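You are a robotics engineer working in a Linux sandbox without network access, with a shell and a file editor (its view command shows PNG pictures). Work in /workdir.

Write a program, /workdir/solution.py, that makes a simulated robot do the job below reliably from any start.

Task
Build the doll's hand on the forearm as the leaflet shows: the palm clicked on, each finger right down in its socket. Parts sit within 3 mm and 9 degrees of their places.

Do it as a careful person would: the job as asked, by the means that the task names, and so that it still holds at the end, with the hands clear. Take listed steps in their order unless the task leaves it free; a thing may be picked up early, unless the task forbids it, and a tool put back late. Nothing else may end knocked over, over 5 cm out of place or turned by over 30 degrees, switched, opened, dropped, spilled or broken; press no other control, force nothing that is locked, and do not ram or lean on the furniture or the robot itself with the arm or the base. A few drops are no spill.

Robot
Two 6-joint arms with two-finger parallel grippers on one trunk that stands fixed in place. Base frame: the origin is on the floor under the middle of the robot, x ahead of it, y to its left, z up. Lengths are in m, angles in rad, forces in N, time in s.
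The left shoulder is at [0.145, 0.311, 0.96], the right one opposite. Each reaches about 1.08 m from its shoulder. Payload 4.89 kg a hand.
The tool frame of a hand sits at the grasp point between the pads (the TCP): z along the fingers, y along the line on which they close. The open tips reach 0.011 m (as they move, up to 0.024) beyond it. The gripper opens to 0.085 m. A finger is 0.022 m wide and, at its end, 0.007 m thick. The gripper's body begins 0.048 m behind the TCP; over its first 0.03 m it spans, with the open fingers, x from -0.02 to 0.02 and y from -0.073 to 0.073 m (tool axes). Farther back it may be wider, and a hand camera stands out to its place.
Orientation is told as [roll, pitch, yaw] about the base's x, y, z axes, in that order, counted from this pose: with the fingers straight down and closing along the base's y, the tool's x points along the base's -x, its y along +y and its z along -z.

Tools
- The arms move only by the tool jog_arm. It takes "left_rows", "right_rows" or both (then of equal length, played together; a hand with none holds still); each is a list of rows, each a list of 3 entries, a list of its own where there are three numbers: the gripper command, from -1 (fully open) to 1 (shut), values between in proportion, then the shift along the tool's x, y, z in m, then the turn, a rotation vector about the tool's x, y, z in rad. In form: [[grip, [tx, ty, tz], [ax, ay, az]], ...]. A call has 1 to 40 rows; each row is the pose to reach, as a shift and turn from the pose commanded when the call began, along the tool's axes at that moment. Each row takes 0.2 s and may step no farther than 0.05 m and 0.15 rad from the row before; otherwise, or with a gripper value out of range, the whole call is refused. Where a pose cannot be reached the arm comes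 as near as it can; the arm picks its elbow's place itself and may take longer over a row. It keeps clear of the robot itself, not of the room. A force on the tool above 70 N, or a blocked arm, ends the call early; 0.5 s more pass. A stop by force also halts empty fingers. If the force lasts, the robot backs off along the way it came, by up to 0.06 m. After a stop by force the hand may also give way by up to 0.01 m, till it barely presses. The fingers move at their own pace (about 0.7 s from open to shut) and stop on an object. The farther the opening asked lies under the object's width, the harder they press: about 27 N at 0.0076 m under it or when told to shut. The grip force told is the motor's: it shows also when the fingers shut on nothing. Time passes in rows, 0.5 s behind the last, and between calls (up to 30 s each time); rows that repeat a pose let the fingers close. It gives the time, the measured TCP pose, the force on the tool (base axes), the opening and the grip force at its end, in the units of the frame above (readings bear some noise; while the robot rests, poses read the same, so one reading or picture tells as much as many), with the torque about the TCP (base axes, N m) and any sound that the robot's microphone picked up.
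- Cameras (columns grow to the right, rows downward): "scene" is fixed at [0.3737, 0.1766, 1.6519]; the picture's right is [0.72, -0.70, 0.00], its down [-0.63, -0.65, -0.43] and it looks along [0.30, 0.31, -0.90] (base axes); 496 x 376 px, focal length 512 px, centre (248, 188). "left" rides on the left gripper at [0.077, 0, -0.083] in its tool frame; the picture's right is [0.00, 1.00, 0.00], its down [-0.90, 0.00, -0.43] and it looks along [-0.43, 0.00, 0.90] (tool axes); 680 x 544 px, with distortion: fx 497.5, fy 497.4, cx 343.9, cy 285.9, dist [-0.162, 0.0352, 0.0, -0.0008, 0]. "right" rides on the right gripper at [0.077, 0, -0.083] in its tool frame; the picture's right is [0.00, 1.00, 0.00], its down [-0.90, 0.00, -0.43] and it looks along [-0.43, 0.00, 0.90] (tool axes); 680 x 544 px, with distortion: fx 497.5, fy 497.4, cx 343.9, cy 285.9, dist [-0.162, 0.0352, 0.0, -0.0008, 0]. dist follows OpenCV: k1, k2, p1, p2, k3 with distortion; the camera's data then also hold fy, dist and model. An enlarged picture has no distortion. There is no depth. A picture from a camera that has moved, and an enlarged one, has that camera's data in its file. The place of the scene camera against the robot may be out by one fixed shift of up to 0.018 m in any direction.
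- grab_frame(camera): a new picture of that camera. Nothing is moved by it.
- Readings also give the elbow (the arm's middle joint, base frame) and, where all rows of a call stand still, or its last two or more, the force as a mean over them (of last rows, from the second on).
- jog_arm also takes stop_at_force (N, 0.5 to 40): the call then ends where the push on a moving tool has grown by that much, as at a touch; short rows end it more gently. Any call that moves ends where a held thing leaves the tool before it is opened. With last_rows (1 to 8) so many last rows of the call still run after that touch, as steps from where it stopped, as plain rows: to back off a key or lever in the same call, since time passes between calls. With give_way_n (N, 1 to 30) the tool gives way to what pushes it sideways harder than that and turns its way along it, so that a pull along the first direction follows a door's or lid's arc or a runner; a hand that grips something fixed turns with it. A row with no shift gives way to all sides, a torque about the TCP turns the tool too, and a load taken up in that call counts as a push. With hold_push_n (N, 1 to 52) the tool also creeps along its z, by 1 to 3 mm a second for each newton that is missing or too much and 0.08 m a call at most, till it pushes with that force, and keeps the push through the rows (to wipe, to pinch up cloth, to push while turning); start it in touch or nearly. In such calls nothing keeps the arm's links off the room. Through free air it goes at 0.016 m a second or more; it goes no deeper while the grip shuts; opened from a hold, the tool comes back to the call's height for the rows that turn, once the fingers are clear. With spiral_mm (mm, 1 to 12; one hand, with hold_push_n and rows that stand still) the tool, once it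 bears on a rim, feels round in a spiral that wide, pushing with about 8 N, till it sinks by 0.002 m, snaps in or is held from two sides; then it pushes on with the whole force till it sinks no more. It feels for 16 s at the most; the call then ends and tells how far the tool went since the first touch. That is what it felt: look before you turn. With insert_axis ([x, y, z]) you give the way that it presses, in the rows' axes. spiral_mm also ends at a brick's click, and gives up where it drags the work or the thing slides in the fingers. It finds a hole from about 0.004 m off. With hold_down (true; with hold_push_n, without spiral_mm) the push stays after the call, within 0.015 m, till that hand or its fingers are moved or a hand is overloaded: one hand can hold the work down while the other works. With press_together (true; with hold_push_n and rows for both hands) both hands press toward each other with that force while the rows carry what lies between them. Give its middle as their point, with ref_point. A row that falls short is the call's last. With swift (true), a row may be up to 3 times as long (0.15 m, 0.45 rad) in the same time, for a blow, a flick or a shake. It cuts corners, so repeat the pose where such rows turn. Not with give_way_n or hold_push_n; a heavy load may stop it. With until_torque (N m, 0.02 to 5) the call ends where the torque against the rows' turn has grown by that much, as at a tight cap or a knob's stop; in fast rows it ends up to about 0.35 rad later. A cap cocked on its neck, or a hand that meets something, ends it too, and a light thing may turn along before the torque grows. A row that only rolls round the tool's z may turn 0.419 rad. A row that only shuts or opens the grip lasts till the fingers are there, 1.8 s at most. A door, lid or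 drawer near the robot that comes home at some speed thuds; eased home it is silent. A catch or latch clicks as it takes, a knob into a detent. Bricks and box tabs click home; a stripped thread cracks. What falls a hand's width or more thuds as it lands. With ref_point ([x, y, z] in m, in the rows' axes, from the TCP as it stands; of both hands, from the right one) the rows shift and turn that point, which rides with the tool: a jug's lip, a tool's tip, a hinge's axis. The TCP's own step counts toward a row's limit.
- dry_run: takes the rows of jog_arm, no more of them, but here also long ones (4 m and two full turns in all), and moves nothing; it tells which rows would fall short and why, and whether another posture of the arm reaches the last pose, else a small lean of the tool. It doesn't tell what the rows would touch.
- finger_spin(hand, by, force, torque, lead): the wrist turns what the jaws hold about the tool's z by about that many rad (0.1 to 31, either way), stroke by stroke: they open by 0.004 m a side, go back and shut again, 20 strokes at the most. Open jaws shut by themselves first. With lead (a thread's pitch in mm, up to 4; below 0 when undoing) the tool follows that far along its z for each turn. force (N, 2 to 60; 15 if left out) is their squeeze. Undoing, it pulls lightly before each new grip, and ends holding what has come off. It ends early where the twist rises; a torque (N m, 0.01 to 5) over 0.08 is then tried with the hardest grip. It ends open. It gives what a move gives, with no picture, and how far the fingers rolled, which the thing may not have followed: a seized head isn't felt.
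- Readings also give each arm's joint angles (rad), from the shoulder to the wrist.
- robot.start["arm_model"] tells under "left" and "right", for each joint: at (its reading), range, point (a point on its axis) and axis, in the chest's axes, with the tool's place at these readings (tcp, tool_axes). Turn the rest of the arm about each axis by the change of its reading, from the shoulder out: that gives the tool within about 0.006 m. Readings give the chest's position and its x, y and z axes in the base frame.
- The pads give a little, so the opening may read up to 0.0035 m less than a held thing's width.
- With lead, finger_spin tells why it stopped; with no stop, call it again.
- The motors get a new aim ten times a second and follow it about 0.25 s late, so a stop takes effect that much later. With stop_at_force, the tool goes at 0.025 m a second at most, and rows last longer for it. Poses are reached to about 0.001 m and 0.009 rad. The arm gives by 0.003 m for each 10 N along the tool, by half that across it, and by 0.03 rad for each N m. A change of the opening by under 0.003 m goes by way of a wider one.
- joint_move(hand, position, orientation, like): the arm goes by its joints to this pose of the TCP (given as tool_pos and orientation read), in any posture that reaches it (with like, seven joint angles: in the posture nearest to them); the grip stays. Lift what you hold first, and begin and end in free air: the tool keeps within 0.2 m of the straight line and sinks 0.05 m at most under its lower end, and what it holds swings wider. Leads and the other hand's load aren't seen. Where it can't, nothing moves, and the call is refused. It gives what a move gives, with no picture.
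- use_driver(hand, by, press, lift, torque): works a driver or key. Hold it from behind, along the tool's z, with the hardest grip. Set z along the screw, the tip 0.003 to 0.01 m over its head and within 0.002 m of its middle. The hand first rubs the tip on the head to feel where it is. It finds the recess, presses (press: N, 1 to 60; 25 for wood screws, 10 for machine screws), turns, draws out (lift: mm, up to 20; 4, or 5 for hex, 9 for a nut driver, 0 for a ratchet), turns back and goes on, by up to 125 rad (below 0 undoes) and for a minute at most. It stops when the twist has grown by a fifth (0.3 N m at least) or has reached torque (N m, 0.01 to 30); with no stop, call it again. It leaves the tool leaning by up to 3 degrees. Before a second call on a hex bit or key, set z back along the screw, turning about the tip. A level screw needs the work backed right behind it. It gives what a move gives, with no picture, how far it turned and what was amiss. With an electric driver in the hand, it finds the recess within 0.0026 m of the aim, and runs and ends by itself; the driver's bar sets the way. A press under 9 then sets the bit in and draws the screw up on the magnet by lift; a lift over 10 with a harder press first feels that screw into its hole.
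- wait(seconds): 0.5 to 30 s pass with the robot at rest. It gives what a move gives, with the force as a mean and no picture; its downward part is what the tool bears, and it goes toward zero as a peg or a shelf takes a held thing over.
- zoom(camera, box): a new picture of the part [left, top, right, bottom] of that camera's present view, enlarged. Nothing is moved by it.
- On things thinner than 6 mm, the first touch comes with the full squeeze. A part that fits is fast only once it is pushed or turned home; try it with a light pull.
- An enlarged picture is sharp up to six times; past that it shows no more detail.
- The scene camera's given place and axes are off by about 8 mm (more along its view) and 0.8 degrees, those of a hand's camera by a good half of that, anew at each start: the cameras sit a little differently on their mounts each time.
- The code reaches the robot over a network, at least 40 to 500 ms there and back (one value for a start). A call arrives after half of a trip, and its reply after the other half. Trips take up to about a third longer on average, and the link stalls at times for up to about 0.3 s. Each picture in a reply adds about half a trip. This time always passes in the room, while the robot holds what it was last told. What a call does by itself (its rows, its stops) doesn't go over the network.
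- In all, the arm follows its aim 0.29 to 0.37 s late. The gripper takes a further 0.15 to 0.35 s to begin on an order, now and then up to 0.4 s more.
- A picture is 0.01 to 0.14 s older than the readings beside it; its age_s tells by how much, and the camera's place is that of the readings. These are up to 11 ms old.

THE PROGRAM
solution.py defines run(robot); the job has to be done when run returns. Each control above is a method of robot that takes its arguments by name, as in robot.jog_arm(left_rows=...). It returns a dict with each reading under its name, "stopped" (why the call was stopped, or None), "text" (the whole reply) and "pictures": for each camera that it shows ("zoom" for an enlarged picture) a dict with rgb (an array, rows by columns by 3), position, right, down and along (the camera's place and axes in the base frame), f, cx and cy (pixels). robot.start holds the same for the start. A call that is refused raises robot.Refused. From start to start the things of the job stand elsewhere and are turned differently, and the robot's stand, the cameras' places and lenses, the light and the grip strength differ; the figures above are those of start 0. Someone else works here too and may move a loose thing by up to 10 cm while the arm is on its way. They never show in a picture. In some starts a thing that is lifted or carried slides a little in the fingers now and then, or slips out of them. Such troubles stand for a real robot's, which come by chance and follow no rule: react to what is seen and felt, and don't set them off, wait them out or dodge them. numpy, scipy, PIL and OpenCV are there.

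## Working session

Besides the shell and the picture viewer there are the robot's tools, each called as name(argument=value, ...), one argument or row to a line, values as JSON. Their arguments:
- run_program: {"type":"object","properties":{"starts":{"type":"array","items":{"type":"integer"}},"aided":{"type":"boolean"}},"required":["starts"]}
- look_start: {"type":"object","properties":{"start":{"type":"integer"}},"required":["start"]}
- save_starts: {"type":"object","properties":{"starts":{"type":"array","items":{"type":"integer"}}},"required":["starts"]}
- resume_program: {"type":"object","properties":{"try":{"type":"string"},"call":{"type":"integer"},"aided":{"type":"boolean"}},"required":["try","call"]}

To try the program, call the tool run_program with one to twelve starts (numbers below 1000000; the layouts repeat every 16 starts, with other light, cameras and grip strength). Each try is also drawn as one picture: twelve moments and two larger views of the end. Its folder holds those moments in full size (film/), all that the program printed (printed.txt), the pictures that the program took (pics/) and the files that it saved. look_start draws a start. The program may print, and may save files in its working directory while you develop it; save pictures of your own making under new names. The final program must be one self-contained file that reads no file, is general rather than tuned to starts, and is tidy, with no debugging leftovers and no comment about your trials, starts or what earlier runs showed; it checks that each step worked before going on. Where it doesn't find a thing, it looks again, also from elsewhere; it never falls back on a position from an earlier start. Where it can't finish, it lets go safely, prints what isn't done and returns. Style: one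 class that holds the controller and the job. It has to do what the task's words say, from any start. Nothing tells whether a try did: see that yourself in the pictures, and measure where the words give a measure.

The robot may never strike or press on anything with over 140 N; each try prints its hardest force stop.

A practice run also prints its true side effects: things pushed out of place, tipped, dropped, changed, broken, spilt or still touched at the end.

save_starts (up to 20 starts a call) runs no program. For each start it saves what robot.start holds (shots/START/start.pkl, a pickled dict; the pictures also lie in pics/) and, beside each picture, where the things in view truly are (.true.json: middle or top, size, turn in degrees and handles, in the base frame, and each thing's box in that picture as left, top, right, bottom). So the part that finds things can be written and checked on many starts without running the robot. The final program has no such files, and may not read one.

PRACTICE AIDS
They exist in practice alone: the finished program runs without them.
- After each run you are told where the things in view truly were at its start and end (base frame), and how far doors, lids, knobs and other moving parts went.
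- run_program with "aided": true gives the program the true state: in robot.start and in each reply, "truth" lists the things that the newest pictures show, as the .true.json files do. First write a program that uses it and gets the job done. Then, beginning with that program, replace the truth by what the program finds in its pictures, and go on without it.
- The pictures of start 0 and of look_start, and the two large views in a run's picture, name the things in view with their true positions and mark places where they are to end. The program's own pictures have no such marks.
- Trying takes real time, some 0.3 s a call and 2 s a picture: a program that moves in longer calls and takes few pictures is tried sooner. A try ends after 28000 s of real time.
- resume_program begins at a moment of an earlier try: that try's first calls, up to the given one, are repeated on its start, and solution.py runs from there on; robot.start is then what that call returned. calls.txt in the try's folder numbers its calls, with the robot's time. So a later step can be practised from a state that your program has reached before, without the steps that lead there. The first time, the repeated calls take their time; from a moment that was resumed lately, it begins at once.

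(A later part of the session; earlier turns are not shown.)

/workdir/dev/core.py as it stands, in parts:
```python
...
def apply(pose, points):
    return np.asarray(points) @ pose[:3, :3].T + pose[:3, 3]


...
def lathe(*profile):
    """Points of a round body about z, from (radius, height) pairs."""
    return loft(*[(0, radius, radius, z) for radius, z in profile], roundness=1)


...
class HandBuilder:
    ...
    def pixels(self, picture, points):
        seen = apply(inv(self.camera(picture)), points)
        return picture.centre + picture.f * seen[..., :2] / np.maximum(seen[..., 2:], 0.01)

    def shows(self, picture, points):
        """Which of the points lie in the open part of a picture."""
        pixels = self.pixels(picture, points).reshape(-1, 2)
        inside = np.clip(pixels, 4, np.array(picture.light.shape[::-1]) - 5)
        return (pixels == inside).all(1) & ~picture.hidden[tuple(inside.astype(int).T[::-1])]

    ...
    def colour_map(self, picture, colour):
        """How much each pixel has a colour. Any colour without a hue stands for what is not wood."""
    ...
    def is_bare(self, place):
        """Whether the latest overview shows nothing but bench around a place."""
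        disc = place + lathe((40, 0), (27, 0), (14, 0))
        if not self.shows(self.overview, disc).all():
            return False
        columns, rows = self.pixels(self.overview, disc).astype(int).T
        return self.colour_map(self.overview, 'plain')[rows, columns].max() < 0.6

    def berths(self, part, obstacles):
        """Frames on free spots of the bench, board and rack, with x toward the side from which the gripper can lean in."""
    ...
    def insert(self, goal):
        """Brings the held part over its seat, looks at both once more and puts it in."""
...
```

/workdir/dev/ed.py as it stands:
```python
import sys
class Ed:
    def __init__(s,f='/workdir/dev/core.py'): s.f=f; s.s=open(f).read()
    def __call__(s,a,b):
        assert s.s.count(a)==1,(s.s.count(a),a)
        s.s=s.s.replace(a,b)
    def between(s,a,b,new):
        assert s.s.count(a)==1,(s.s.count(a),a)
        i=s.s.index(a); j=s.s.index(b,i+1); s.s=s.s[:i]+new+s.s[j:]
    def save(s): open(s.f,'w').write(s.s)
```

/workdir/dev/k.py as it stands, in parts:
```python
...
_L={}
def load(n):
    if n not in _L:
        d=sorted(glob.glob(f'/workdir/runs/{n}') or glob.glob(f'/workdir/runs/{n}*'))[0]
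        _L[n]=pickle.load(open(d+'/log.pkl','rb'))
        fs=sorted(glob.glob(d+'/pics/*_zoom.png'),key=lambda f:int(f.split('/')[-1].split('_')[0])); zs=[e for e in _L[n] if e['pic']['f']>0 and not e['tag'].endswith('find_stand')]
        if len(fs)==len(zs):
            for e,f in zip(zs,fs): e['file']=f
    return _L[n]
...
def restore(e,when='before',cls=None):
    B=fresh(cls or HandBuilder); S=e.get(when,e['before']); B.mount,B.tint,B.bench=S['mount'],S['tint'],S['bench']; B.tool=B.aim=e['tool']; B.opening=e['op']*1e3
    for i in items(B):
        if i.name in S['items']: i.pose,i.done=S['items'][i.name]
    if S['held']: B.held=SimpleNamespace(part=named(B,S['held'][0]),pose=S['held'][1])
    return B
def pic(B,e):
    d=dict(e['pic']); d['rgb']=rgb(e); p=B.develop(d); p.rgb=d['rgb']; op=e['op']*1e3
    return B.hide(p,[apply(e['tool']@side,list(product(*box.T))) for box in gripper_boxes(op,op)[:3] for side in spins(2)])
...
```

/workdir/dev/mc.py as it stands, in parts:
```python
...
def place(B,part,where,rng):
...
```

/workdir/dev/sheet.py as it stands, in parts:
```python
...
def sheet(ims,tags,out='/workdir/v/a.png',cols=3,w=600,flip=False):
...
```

View /workdir/runs/026_start38/film.png

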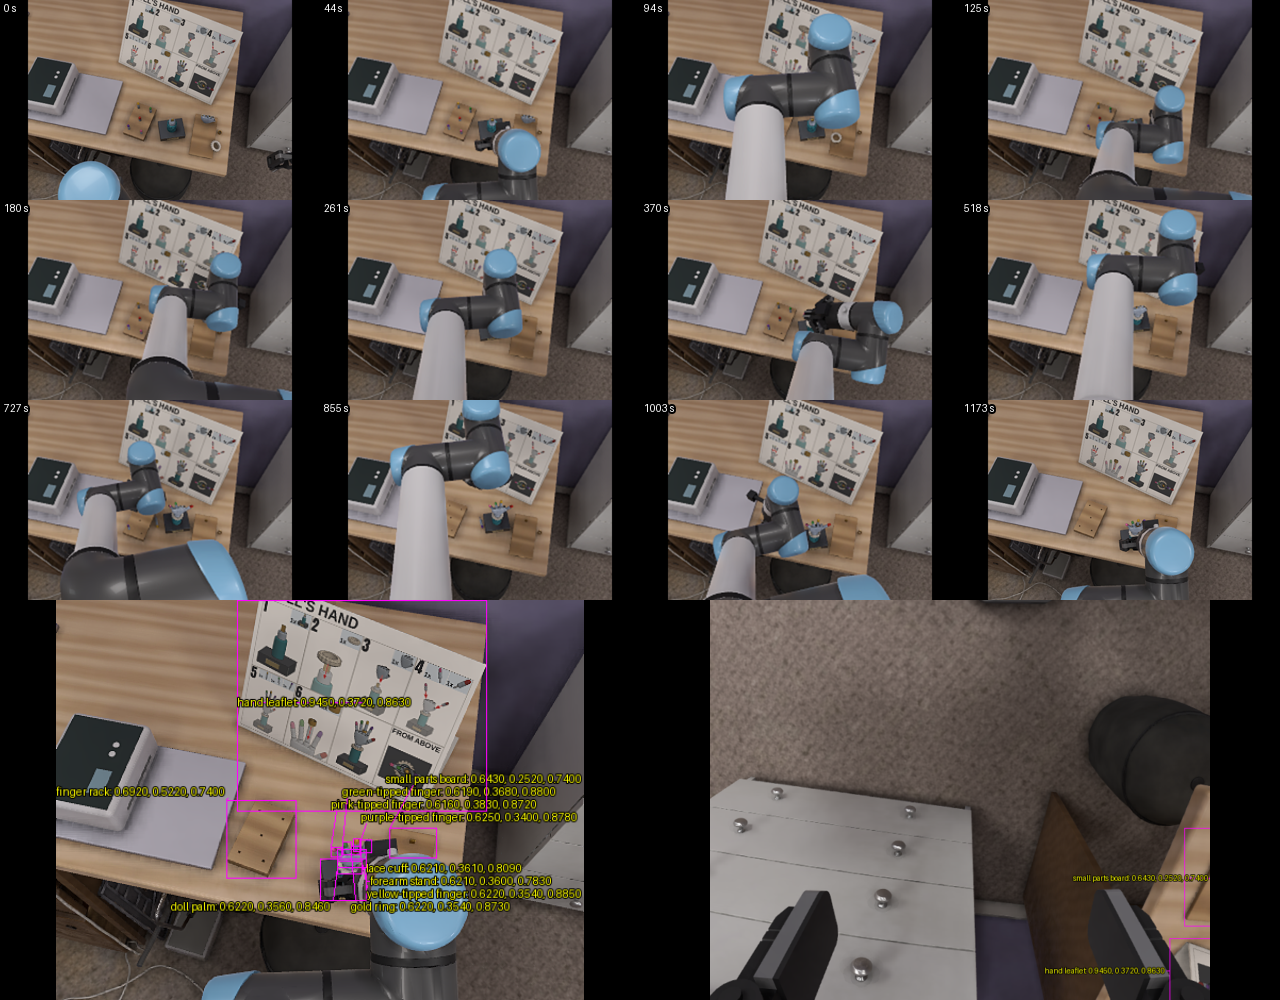

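```bash
cd /workdir/dev; cat > /tmp/e.py <<'EOF'
import sys; sys.path.insert(0,'/workdir/dev')
from ed import Ed
e=Ed()
e.between("    def is_bare(self, place):","    def berths(",'''    def is_bare(self, place):
        """Whether the latest overview shows nothing but bright, wooden bench around a place."""
        picture, disc = self.overview, place + lathe((40, 0), (27, 0), (14, 0))
        if not self.shows(picture, disc).all():
            return False
        wood = self.colour_map(picture, 'plain') < 0.6
        bright = picture.light > np.percentile(picture.light[::8, ::8][wood[::8, ::8]], 80) - 0.5
        return (wood & bright)[tuple(self.pixels(picture, disc).astype(int).T[::-1])].all()

''')
e.save()
EOF
python3 /tmp/e.py; cat > /tmp/a.py <<'EOF'
import sys; sys.path.insert(0,'/workdir/dev')
from k import *
import k as K
rng=np.random.default_rng(1); ims=[];T=[]
runs=[d.split('/')[-2] for d in sorted(glob.glob('/workdir/runs/*/log.pkl'))]; runs=[r for r in runs if r>='018']
for r in rng.choice(runs,20,replace=False):
    L=[(i,e) for i,e in enumerate(load(r)) if e['tag'].endswith('locate')]
    if not L: continue
    i,e=L[rng.integers(len(L))]; B=restore(e); p=B.overview=pic(B,e); im=np.clip(p.rgb*1.2,0,255).astype(np.uint8).copy()
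    for x,y in product(np.arange(-.24,.25,.02),repeat=2):
        s=apply(B.stand.pose,[x,y,0])
        if B.is_bare(s): cv2.circle(im,tuple(B.pixels(p,s).astype(int).tolist()),5,(0,255,0) if np.hypot(x,y)<.165 else (0,0,255),-1)
    ims.append(im); T.append(f'{r}:{i}'); K._L.clear()
sheet(ims,T,cols=5,w=380,flip=True)
EOF
python3 /tmp/a.py
```

```text
(no output)
```

View /workdir/v/a.png

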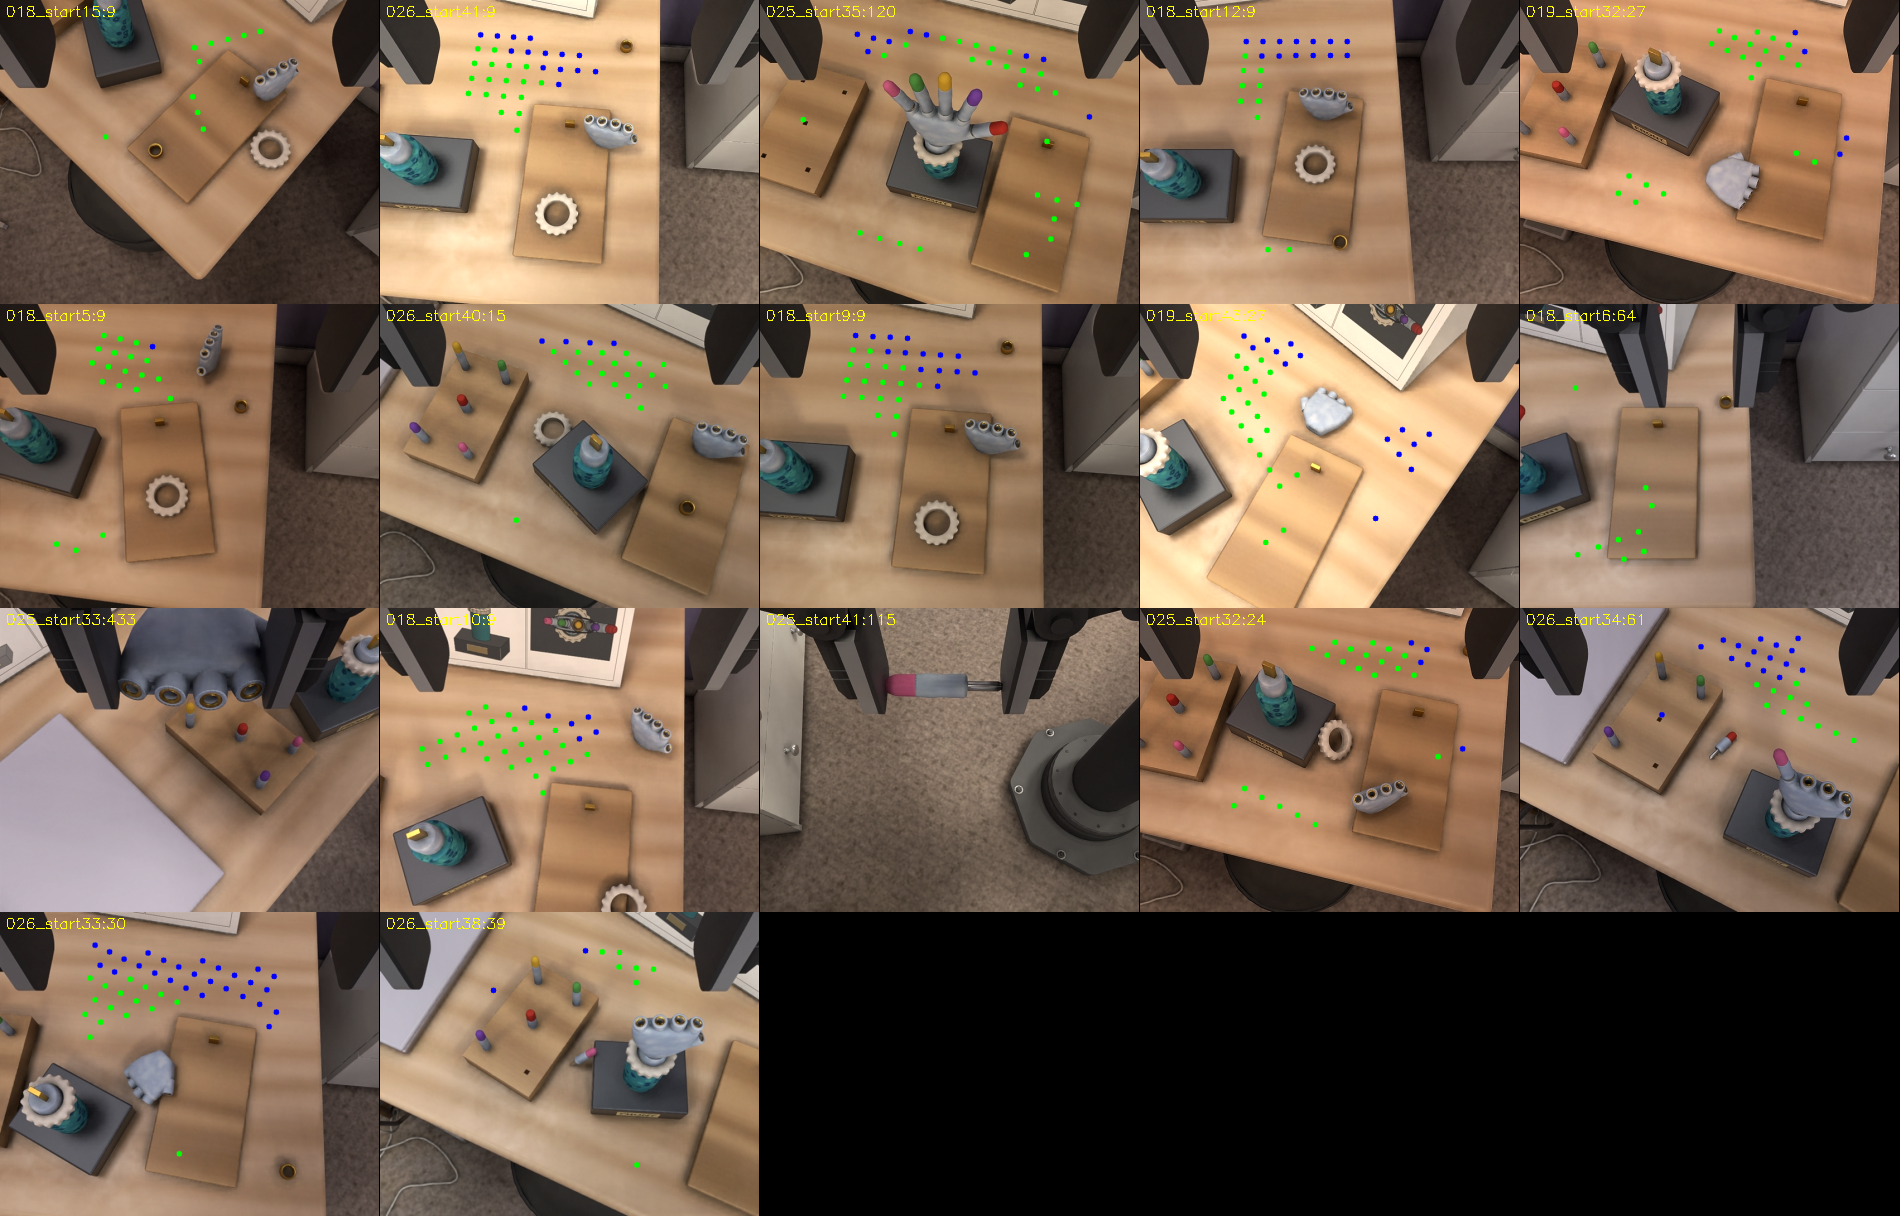

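```bash
cd /workdir; ls; ls dev | head -80; wc -l dev/core.py; cat dev/mk.sh; cat dev/x_drop.py
```

```text
dev
pics
runs
shots
solution.py
start0
v
a.py
brief.py
c1.py
c2.py
cases.pkl
core.py
core_017.py
core_018.py
core_019.py
core_025.py
d1.py
d2.py
d3.py
d4.py
e1.py
ed.py
g1.py
g2.py
g3.py
geo.py
h.py
h1.py
h2.py
h3.py
h4.py
h5.py
ins.sh
k.py
k1.py
k2.py
k3.py
k4.py
k5.py
k6.py
lib.py
m1.py
mc.py
mk.sh
p1.py
p2.py
p3.py
p4.py
p5.py
p6.py
q1.py
r1.py
r2.py
r3.py
res.py
sheet.py
show.sh
survey.py
t1.py
t2.py
t3.py
t4.py
t5.py
tail.py
vis.py
x_drag.py
x_drop.py
x_dry.py
x_ins.py
x_prof.py
x_res.py
x_short.py
1271 dev/core.py
#!/bin/bash
# mk.sh [extra files]: solution.py = core + tail + extras
cd /workdir/dev; cat core.py tail.py "$@" > ../solution.py; python3 -m py_compile ../solution.py; rm -rf ../__pycache__


DROPS = {'cuff', 'palm', 'pink finger', 'red finger', 'green finger', 'yellow finger', 'purple finger', 'ring'}
MAXCALLS = 800


def drop_lift(s):
    HandBuilder.lift(s)
    part = s.held.part
    if part.name in DROPS and not RESUME_DONE(s, part):
        DROPS.discard(part.name)
        rng = np.random.default_rng(int(abs(s.robot.start['left_tool_pos'][0]) * 1e5 + s.robot.start['pictures']['left']['f'] * 100) + s.robot.n)
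        top = apply(s.stand.pose, [0, 0, 0.1])
        roll = s.posture(s.aim)[0][3]
        heading = s.posture(s.stand.pose @ DOWN)[0][0]
        target = s.view(top + apply(turn(0, 0, heading + 0.8), [0.05, 0, 0]), 0.2, 0.42, 0.8)
        here = s.aloft(s.aim)
        s.move(here)
        pose = s.aloft(next(s.between(here, target, [rng.uniform(0.3, 1)])))
        s.move(pose)
        s.grip, s.held = 1 - 2 * (s.held.grip.width + 10) / 85, None
        s.jog([s.aim] * 4)
        s.grip, part.pose, part.last_seen = -1.0, None, s.tool[:3, 3]
        raise Setback(f'DROP the {part.name}')


RESUME_DONE = lambda s, part: False
Dev.lift = drop_lift


def drop_attempt(s, step, *a):
    try:
        step(*a)
        return True
    except (Setback, s.robot.Refused) as e:
        dbg('  SETBACK', e)
        s.notes.append(' '.join(w for w in str(e).split() if w not in ('the', 'is', 'finger', 'there') and w not in s.now.split())[:22])
        return False


Dev.attempt = drop_attempt


def MAIN(B):
    B.notes = []
    B.park_right_arm()
    B.get_bearings()
    for part in list(B.parts):
        if part.done or part is B.ring and not B.fingers[3].done:
            continue
        B.notes, n0 = [], B.robot.n
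        try:
            for k in range(8):
                if not B.attempt(B.build, part):
                    B.attempt(B.recover)
                elif part.done:
                    B.failed_grasps = []
                    break
                else:
                    B.notes.append('.')
        except GiveUp as e:
            B.notes.append('LOST')
        t = B.truth(part)
        print(f"{part.name.split()[0]} #{n0} {'ok' if part.done else 'FAIL %s t%d' % ([round(c * 1e3) for c in t['centre']], t['tilt'])}", '|'.join(n for n in B.notes if n != 'DROP'), end='; ')
        if not part.done:
            B.failed_grasps = []
            if part is B.palm:
                break
            B.parts.remove(part)
            part.pose = None
    print([p.name for p in B.parts if not p.done])
```

```bash
cd /workdir/dev; sed -n 1,420p core.py
```

```text
"""Builds the doll's hand on its forearm with the left arm, guided by the camera on that hand.

Every thing is described by a few convex pieces. Their outlines are fitted to the pictures to find where a thing
is, and their surfaces keep the gripper clear of it. Poses are 4 x 4 matrices; shapes are given in mm.
"""
from copy import copy
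from itertools import product, takewhile
from types import SimpleNamespace

import cv2
import numpy as np
from numpy.linalg import inv, norm
from scipy.optimize import least_squares
from scipy.spatial import ConvexHull
from scipy.spatial.transform import Rotation

MM = 0.001
DEG = np.pi / 180
DOWN = np.diag([-1.0, 1.0, -1.0, 1.0])
FULL_OPENING = 85
USUAL_BENCH = 0.75
GOOD_FIT = 0.45

# Ways to plan a grasp, the most careful first: how far the tips may graze, and the length of the straight run-in.
MANNERS = [{'leeway': leeway * MM, 'run_in': run_in * MM} for leeway, run_in in ((2, 40), (7, 40), (7, 100))]

# Hue and its spread in degrees, then the strengths at which a colour begins to count and counts in full.
HUES = {'teal': (200, 45, 0.25, 0.55), 'green': (127, 25, 0.35, 0.7), 'purple': (-58, 19, 0.3, 0.65),
        'pink': (-23, 16, 0.3, 0.6), 'red': (12, 20, 0.45, 0.85), 'yellow': (79, 14, 0.6, 1.0),
        'gold': (73, 18, 0.5, 0.85)}

# In the leaflet's order: length and radius, then x, z and slant of the socket's mouth on the palm.
FINGERS = {'pink': (42, 3.85, -18.45, 42.05, -21), 'red': (40, 4.7, 27.5, 25.15, 42),
           'green': (50, 4, -6.25, 45.45, -10), 'yellow': (55, 4, 6.15, 47.9, 0.5),
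           'purple': (48, 4, 18.55, 45.15, 12)}
PEG = 13
WRIST_TOP = 91.7


def shift(x, y, z):
    pose = np.eye(4)
    pose[:3, 3] = x, y, z
    return pose


def turn(x, y, z):
    pose = np.eye(4)
    pose[:3, :3] = cv2.Rodrigues(np.array([x, y, z], float))[0]
    return pose


def spins(count, span=360):
    return [turn(0, 0, angle * DEG) for angle in np.arange(count) * span / count]


def either_way(about_x, about_y):
    return [turn(side * about_x * DEG, side * about_y * DEG, 0) for side in (1, -1)]


def rotvec(pose):
    return Rotation.from_matrix(pose[:3, :3]).as_rotvec()


def apply(pose, points):
    return np.asarray(points) @ pose[:3, :3].T + pose[:3, 3]


def ramp(value, low, high):
    return np.clip((value - low) / (high - low), 0, 1)


def first(pair):
    return pair[0]


def wrap(angle):
    return (angle + np.pi) % (2 * np.pi) - np.pi


def lathe(*profile):
    """Points of a round body about z, from (radius, height) pairs."""
    return loft(*[(0, radius, radius, z) for radius, z in profile], roundness=1)


def loft(*sections, roundness):
    """Points of a body with oval sections: (middle in x, half size in x, half size in y, height)."""
    around = np.linspace(0, 2 * np.pi, 32, endpoint=False)
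    ring = np.c_[np.cos(around), np.sin(around)]
    ring = np.sign(ring) * np.abs(ring) ** roundness
    return MM * np.array([(middle + x * a, y * b, z) for middle, x, y, z in sections for a, b in ring])


def block(x, y, bottom, top):
    """Corners of a box about z, from its half sizes and heights."""
    return MM * np.array(list(product((-x, x), (-y, y), (bottom, top))))


def piece(colour, points, pose=np.eye(4), kind='solid'):
    """A convex piece of a thing. Its kind is solid, face (flat, seen from +z only) or hole."""
    return SimpleNamespace(colour=colour, points=apply(pose, points), kind=kind, axis=pose[:3, 2])


def skin(shape):
    """The origin of a shape and points spread over its surface."""
    points = [np.zeros((1, 3))]
    for solid in (p.points for p in shape if p.kind == 'solid'):
        for corners in solid[ConvexHull(solid).simplices]:
            steps = int(norm(corners - np.roll(corners, 1, 0), axis=1).max() / (4 * MM)) + 1
            shares = [(i, j, steps - i - j) for i in range(steps + 1) for j in range(steps + 1 - i)]
            points.append(np.array(shares) / steps @ corners)
    points = np.vstack(points)
    return points[np.unique(np.round(points / (3 * MM)), axis=0, return_index=True)[1]]


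def tip_reach(opening):
    return 24 - 13 * (opening / FULL_OPENING) ** 2.7


def gripper_boxes(width, opening):
    """Lower and upper corners of pad, bracket, knuckle, links, body, camera and its counterpart, on the +y side."""
    near, far, tip = width / 2, opening / 2, tip_reach(width)
    return MM * np.array([((-11, near, tip - 38), (11, far + 6.5, tip)), ((-7.5, near + 6, -30), (7.5, far + 13.5, tip - 6)),
                          ((-15, near, -38), (15, far + 33, tip - 40)), ((-20, -1, -100), (20, 64 + far / 5, -36)),
                          ((-38, -1, -260), (38, 25, -95)), ((-25, -1, -260), (25, 39, -95)),
                          ((30, -1, -125), (99, 15, -80)), ((-54, -1, -122), (-30, 15, -81))])


def both_sides(boxes):
    """The corners of each of the gripper's boxes and of its mirror image."""
    return [box[list(product((0, 1), repeat=3)), (0, 1, 2)] * (1, side, 1) for box in boxes for side in (1, -1)]


def grips(height, width, depths, facings=(np.eye(4),), cost=0, leans=range(-90, 91, 15), off_centre=True):
    """Ways to hold a part at a height on its axis: the tool's pose in the part's frame, with a cost."""
    holds = [(0, depth) for depth in depths] + off_centre * [*product((-6, 6), depths), (-8.5, 2.3), (8.5, 2.3)]
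    ways = []
    for facing, lean, (aside, depth), gap in product(facings, leans, holds, [gap for gap in (5, 2.5) if width + 2 * gap <= FULL_OPENING]):
        pose = shift(0, 0, height * MM) @ facing @ turn(0, lean * DEG, 0) @ DOWN
        pose = pose @ shift(aside * MM, 0, (depth - tip_reach(width)) * MM)
        boxes = gripper_boxes(width, width + 2 * gap)
        ways.append(SimpleNamespace(pose=pose, width=width, opening=width + 2 * gap, boxes=boxes, corners=np.vstack(both_sides(boxes)),
                                    cost=cost + abs(lean) / 20 + abs(aside) / 8 + 2 * (depths[0] / depth) ** 0.5 + 5 / gap, **MANNERS[0]))
    return ways


def tilted(*tilts):
    """Rests at the given tilts in all directions, each with leeway in degrees."""
    return [(spin @ turn(0, tilt * DEG, 0), leeway) for tilt, count, leeway in tilts for spin in spins(count)]


def thing(name, shape, spot, middle, rests, **more):
    """spot: colour and radii of its patch in a picture. rests: ways it may lie, with the tilt (degrees) each allows."""
    return SimpleNamespace(name=name, shape=shape, skin=skin(shape), colour=spot[0], radii=spot[1:], rests=rests,
                           middle=MM * np.array(middle), coarseness=np.clip(spot[2] / 12, 0.8, 2),
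                           pose=None, last_seen=None, pressed=False, done=False, false_leads=[], lain=[], **more)


def hoop(name, colour, outer, inner, height, spot, **more):
    shape = [piece(colour, lathe((outer, 0.1 * height), (outer, 0.9 * height)))]
    shape += [piece(colour, lathe((inner, share * height)), kind='hole') for share in (0.03, 0.97)]
    rests = tilted((0, 1, 0.1), (30, 8, 15), (75, 8, 15))
    return thing(name, shape, spot, (0, 0, height / 2), rests, turns=spins(24), lies=[[np.eye(4)], either_way(0, 30)], kind='hoop', push=4,
                 grips=grips(height / 2, 2 * outer, (height / 2 - 1.5, 1.2, 0.3)), **more)


def socket(colour):
    _, _, x, z, slant = FINGERS[colour]
    return shift(x * MM, 0, z * MM) @ turn(0, slant * DEG, 0)


def finger(colour):
    length, r = FINGERS[colour][:2]
    shape = [piece(colour, lathe((r, length - 11.1), (0.98 * r, length - 5), (0.71 * r, length - 1.5), (0.27 * r, length))),
             piece('plain', lathe((1.04 * r, PEG), (1.08 * r, length - 11.1)))]
    rests = tilted((0, 1, 2), (25, 8, 15), (55, 14, 15), (90, 20, 15), (125, 14, 15), (155, 8, 15))
    ways = grips(length - 8, 2 * r, (7, 3, 1.5))
    for height in (length / 2 + 4, PEG + 5, PEG):
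        ways += grips(height, 2 * r, (7, 3, 1.5), cost=3, leans=[lean for lean in range(-165, 166, 15) if abs(lean) > 30])
    ways += grips(length / 2, length, (3, 1.7), [turn(0, 0, 90 * DEG) @ end for end in either_way(90, 0)], cost=6, leans=[0])
    return thing(colour + ' finger', shape, (colour, 0, 5, 9), (0, 0, length - 6), rests, turns=spins(24), kind='finger',
                 grips=ways, lies=[either_way(0, tilt) for tilt in (90, 120, 60, 145)], push=9, entry=PEG * MM,
                 seat=shift(0, 0, WRIST_TOP * MM) @ socket(colour) @ shift(0, 0, -PEG * MM))


def palm_shape(pose):
    shape = [piece('plain', loft((0, 8, 8.3, 0), (1.4, 15.6, 8.8, 8), (2.4, 21.4, 8.5, 16), (0.85, 22.8, 8, 27),
                                 (0.1, 23, 7, 37.2), roundness=0.7), pose)]
    for colour in FINGERS:
        shape += [piece('plain', lathe((5.2, -8), (5.2, -0.4), (4.6, 0.2)), pose @ socket(colour)),
                  piece('brass', lathe((3.25, 0)), pose @ socket(colour), 'face')]
    return shape


def palm():
    tipped = either_way(65, 0) + either_way(100, 0) + either_way(0, 65) + either_way(0, 118) + [DOWN]
    rests = [(spin, 2) for spin in spins(12)] + [(spin @ tip, 15) for tip in tipped for spin in spins(12)]
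    ways = grips(31, 16, (8, 5), spins(2))
    for x, z, slant, width, cost in ((0, 41, 0, 47, 4), (4.5, 22, 0, 54, 5), (3, 24, 90, 48, 6), (-2, 24, 45, 52, 7)):
        across = [shift(x * MM, 0, 0) @ turn(0, slant * DEG, 0) @ turn(0, 0, angle * DEG) for angle in (90, -90)]
        ways += grips(z, width, (6, 4), across, cost)
    return thing('palm', palm_shape(np.eye(4)), ('plain', 0, 25, 33), (3, 0, 27), rests, turns=spins(1), kind='palm',
                 grips=ways, lies=[[np.eye(4)], either_way(90, 0), either_way(120, 0), either_way(55, 0)], push=18, entry=15 * MM,
                 seat=shift(0, 0, WRIST_TOP * MM))


class Setback(Exception):
    """A step went wrong in a way that is worth another try."""


class GiveUp(Exception):
    """The job cannot be finished."""


class HandBuilder:
    def __init__(self, robot):
        self.robot = robot
        self.read(robot.start)
        self.aim, self.grip, self.sounds = self.tool, -1.0, ''
        self.shoulder = np.add(robot.start['chest position'], robot.start['arm_model']['left']['point'][0])
        self.lens = robot.start['pictures']['left']
        self.camera_on_tool = inv(self.tool) @ self.frame_of(self.lens)
        self.mount, self.tint, self.bench = np.eye(4), (0, 0), USUAL_BENCH
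        self.held, self.overview, self.failed_grasps, self.knocks = None, None, [], 0

        flat = [(spin, 0.2) for spin in spins(6, 180)]
        self.stand = thing('stand', [piece('teal', lathe((16.2, 25), (17, 65), (16, 73.6))),
                                     piece('plain', block(44.4, 34.5, 0, 25)),
                                     piece('grey', lathe((11.35, 73.6), (11.35, 88.8), (9.7, 92))),
                                     piece('gold', block(4.7, 1.7, 92, 106.2))], ('teal', 0, 20, 30), (0, 0, 52), flat,
                           grips=grips(45, 33, (8,), spins(12), leans=(-75, -60, 60, 75), off_centre=False), slid=0)
        self.board = thing('board', [piece('board', block(42, 80, 0, 8))], ('board', 0, 70, 90), (0, 0, 8), flat)
        self.tang = thing('tang', [piece('gold', block(4.7, 1.7, 0, 12))], ('gold', 0, 7.5, 10), (0, 0, 6), flat)
        self.rack = thing('rack', [piece('board', block(40, 65, 0, 20))], ('board', 0, 60, 80), (0, 0, 20), flat, slid=0,
                          grips=grips(15, 80, (3,), [shift(0, y * MM, 0) @ side for y in range(-60, 61, 15) for side in spins(4)[1::2]],
                                      leans=range(-45, 46, 15), off_centre=False))
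        self.cuff = hoop('cuff', 'plain', 19, 12.35, 10, ('plain', 12, 19, 23), seat=shift(0, 0, 73.6 * MM), entry=33 * MM)
        self.palm = palm()
        self.ring = hoop('ring', 'gold', 6.8, 4.96, 8, ('gold', 0, 7.5, 10), entry=42 * MM,
                         seat=shift(0, 0, WRIST_TOP * MM) @ socket('yellow'))
        self.fingers = [finger(colour) for colour in FINGERS]
        self.parts = [self.cuff, self.palm, *self.fingers, self.ring]

    # The arm

    def read(self, reply):
        self.tool = shift(*reply['left_tool_pos'])
        self.tool[:3, :3] = Rotation.from_euler('xyz', reply['left_orientation']).as_matrix() @ DOWN[:3, :3]
        self.opening = reply['left_opening'] / MM

    def jog(self, path, **options):
        """Plays a list of tool poses. Tells whether the call was stopped."""
        steps = [inv(self.aim) @ pose for pose in path]
        reply = self.robot.jog_arm(left_rows=[[self.grip, s[:3, 3].tolist(), rotvec(s).tolist()] for s in steps], **options)
        self.read(reply)
        self.sounds += str(reply.get('heard', ''))
        error = inv(path[-1]) @ self.tool
        calm = len(path) > 1 and path[-1] is path[-2]
        if reply['stopped'] or 'hold_push_n' in options or norm(error[:3, 3]) > (1.5 if calm else 10) * MM:
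            self.aim = self.tool
        else:
            self.aim = path[-1] @ shift(*0.25 * calm * error[:3, 3]) @ turn(*0.25 * calm * rotvec(error))
        if self.held and self.opening < self.held.grip.width - 4:
            part, self.held, self.grip = self.held.part, None, -1.0
            part.pose, part.last_seen, part.lain = None, self.tool[:3, 3], []
            raise Setback(f'the {part.name} slipped out')
        return bool(reply['stopped'])

    def posture(self, tool):
        """The arm's heading and the wrist's pitch, side and roll angles; then the place of the wrist's first joint."""
        x, y, z = apply(tool, [0, 0, -0.242]) - self.shoulder
        radius = max(np.hypot(x, y), 0.14)
        heading = np.arctan2(y, x) + np.arcsin(0.133 / radius)
        axes = turn(0, 0, -heading) @ tool @ DOWN
        pitch, roll = np.arctan2(axes[0, 2], axes[2, 2]), np.arctan2(axes[1, 0], axes[1, 1])
        joint = np.sqrt(radius ** 2 - 0.133 ** 2) - 0.1 * np.cos(pitch), z + 0.1 * np.sin(pitch)
        return np.array([heading, pitch, np.arcsin(np.clip(-axes[1, 2], -1, 1)), roll]), joint

    def effort(self, tool):
        """How awkward a tool pose is; infinite out of reach, with the wrist low, or with the hand near its own arm."""
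        if tool[2, 2] > 0.15:
            return np.inf
        (heading, pitch, side, roll), (out, up) = self.posture(tool)
        stretch = np.hypot(out, up)
        if not (0.26 < stretch < 0.8 and -1.6 < pitch < 0.8 and -1.1 < side < 0.8 and abs(roll) < 2.8
                and self.shoulder[2] + up > self.bench + 0.08):
            return np.inf
        slope = np.arctan2(up, out) - np.arccos(stretch / 0.82)
        forearm = np.array([np.cos(slope), 0, np.sin(slope)])
        camera = apply(turn(0, 0, -heading), apply(tool, [0.09, 0, -0.1]) - self.shoulder) - [out, 0, up]
        if norm(camera - min(camera @ forearm, 0) * forearm) < 0.11:
            return np.inf
        return 1.5 * (pitch ** 2 + side ** 2) + 3 * max(pitch, 0) ** 2 + 0.25 * roll ** 2 + 3 * ramp(stretch, 0.77, 0.8)

    def between(self, start, end, shares):
        """Tool poses on the straight line between two, with the wrist's joints turning evenly."""
        first, last = self.posture(start)[0], self.posture(end)[0]
        for share in shares:
            heading, pitch, side, roll = first + share * (last - first)
            place = shift(*start[:3, 3] + share * (end - start)[:3, 3])
            yield place @ turn(0, 0, heading) @ turn(0, pitch, 0) @ turn(side, 0, 0) @ turn(0, 0, roll) @ DOWN

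    def move(self, target, step=0.045, rest=0, **options):
        """Goes to a tool pose in a straight line. Tells whether a touch ended the move."""
        angle = np.abs(self.posture(target)[0] - self.posture(self.aim)[0])
        rows = int(1.3 * max(norm((target - self.aim)[:3, 3]) / step, (angle[0] + angle[3] + norm(angle[1:3])) / 0.135)) + 1
        if rows + rest > 40:
            return any(self.move(pose, step, rest, **options) for pose in list(self.between(self.aim, target, (0.5, 1))))
        shares = np.arange(1, rows + 1) / rows
        shares = 0.55 * shares + 0.45 * np.sin(shares * np.pi / 2) ** 2
        stopped = self.jog([*self.between(self.aim, target, shares)] + [target] * rest, **options)
        if not (stopped and options) and norm((self.tool - target)[:3, 3]) > 10 * MM:
            self.knocks += stopped
            raise Setback('the arm was held up')
        return stopped

    def aloft(self, tool):
        """The tool pose, raised till the gripper and its load pass over all the things."""
        points = np.vstack(both_sides(gripper_boxes(0, self.opening)))
        if self.held:
            points = np.vstack([points, apply(self.held.pose, self.held.part.skin)])
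        top = max([self.bench + 0.11] + [cloud[:, 2].max() for cloud in self.clouds(self.held and self.held.part)])
        return shift(0, 0, max(0, top + 0.025 - apply(tool, points)[:, 2].min())) @ tool

    def overhead(self, tool, level):
        """The tool pose raised to a level, and drawn toward the robot as far as the arm's reach asks."""
        tool = shift(0, 0, max(0, level - tool[2, 3])) @ tool
        (heading, *_), (out, up) = self.posture(tool)
        return shift(*apply(turn(0, 0, heading), [min(0, np.sqrt(0.79 ** 2 - up ** 2) - out), 0, 0])) @ tool

    def fly(self, target):
        """Goes to a tool pose by way of a height that is clear of everything."""
        level = max(self.aloft(shift(0, 0, -pose[2, 3]) @ pose)[2, 3]
                    for pose in self.between(self.aim, target, np.linspace(0, 1, 5)))
        for pose in (self.aim, target):
            if pose[2, 3] < level - 3 * MM:
                self.move(self.overhead(pose, level))
        if target[2, 3] < level - 3 * MM:
            self.creep(target)
        else:
            self.move(target, rest=2)

    def creep(self, target):
        """Goes to a tool pose among the things, where nothing should be touched before the end."""
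        start = self.aim
        if self.move(target, 0.01, rest=2, stop_at_force=6) and norm((self.tool - target)[:3, 3]) > 2.5 * MM:
            self.move(start, 0.02)
            raise Setback('something is in the way')

    def set_opening(self, opening, rows=3):
        self.grip = float(np.clip(1 - 2 * opening / FULL_OPENING, -1, 1))
        self.jog([self.aim] * rows)

    def park_right_arm(self):
        axes = Rotation.from_euler('xyz', self.robot.start['right_orientation']).as_matrix() @ DOWN[:3, :3]
        way = axes.T @ [-0.05, -0.22, 0.05]
        self.robot.jog_arm(right_rows=[[-1, (way * row / 7).tolist(), [0, 0, 0]] for row in range(1, 8)])

    # Pictures

    def view(self, point, distance, lean=0.45, yaw=0):
        """A tool pose whose camera faces a point, leaning and turned from the arm's heading as far as it reaches."""
        heading = self.posture(shift(*point) @ DOWN)[0][0]
        easy = np.r_[self.shoulder[:2] + 0.65 * (point - self.shoulder)[:2] / norm((point - self.shoulder)[:2]), self.bench]
        for nearer, share in product(np.linspace(0, 1, 11), repeat=2):
            facing = turn(0, 0, heading + yaw * (1 - share ** 2)) @ turn(0, -lean - share * (1 - lean), 0) @ DOWN
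            camera = shift(*point + nearer * (easy - point)) @ facing @ turn(0, 0, np.pi / 2) @ shift(0, 0, -distance)
            tool = self.aloft(camera @ inv(self.camera_on_tool))
            if self.effort(tool) < np.inf:
                return tool
        raise Setback('the place to look at is out of reach')

    @staticmethod
    def frame_of(shot):
        frame = shift(*shot['position'])
        frame[:3, :3] = Rotation.from_matrix(np.array([shot['right'], shot['down'], shot['along']]).T).as_matrix()
        return frame

    def develop(self, shot):
        """Splits a picture into brightness and two colour ratios, which shadows leave alone."""
        logs = np.log(cv2.GaussianBlur(shot['rgb'].astype(np.float32), (0, 0), 0.7) + 4)
        return SimpleNamespace(frame=self.frame_of(shot), f=shot['f'], centre=np.array([shot['cx'], shot['cy']]) - 0.5,
                               u=logs[..., 0] - logs[..., 1], v=logs[..., 1] - logs[..., 2], light=logs.mean(2),
                               hidden=np.zeros(logs.shape[:2], bool), clutter=np.zeros(logs.shape[:2], bool), maps={})

    def snap(self, point, zoom):
        """An enlarged picture around a point, with the gripper's fingers marked as hiding what is behind them."""
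        seen = apply(inv(self.tool @ self.camera_on_tool @ self.mount), point)
        ray = np.clip(seen[:2] / max(seen[2], 0.01), -0.8, 0.8)
        ray = ray * np.polyval([*self.lens['dist'][1::-1], 1], ray @ ray)
        size = np.array(self.lens['rgb'].shape[1::-1])
        middle = np.clip(self.lens['f'] * ray + [self.lens['cx'], self.lens['cy']], size / 2 / zoom, size - size / 2 / zoom)
        box = np.r_[middle - size / 2 / zoom, middle + size / 2 / zoom].round().astype(int).tolist()
        picture = self.develop(self.robot.zoom(camera='left', box=box)['pictures']['zoom'])
        return self.hide(picture, apply(self.tool, both_sides(gripper_boxes(self.opening, self.opening)[:3])))

    def camera(self, picture):
        return picture.frame @ self.mount

    def pixels(self, picture, points):
        seen = apply(inv(self.camera(picture)), points)
        return picture.centre + picture.f * seen[..., :2] / np.maximum(seen[..., 2:], 0.01)

    def shows(self, picture, points):
        """Which of the points lie in the open part of a picture."""
        pixels = self.pixels(picture, points).reshape(-1, 2)
        inside = np.clip(pixels, 4, np.array(picture.light.shape[::-1]) - 5)
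        return (pixels == inside).all(1) & ~picture.hidden[tuple(inside.astype(int).T[::-1])]

    def cover(self, picture, bodies):
        """The pixels that convex bodies take up."""
        covered = np.zeros(picture.light.shape, np.uint8)
        for body in bodies:
            cv2.fillConvexPoly(covered, cv2.convexHull(self.pixels(picture, body).round().astype(np.int32)), 1)
        return covered > 0

    def hide(self, picture, bodies):
        """A copy of the picture in which convex bodies are left out of all fits."""
        picture = copy(picture)
        picture.hidden = picture.hidden | self.cover(picture, bodies)
        return picture
```

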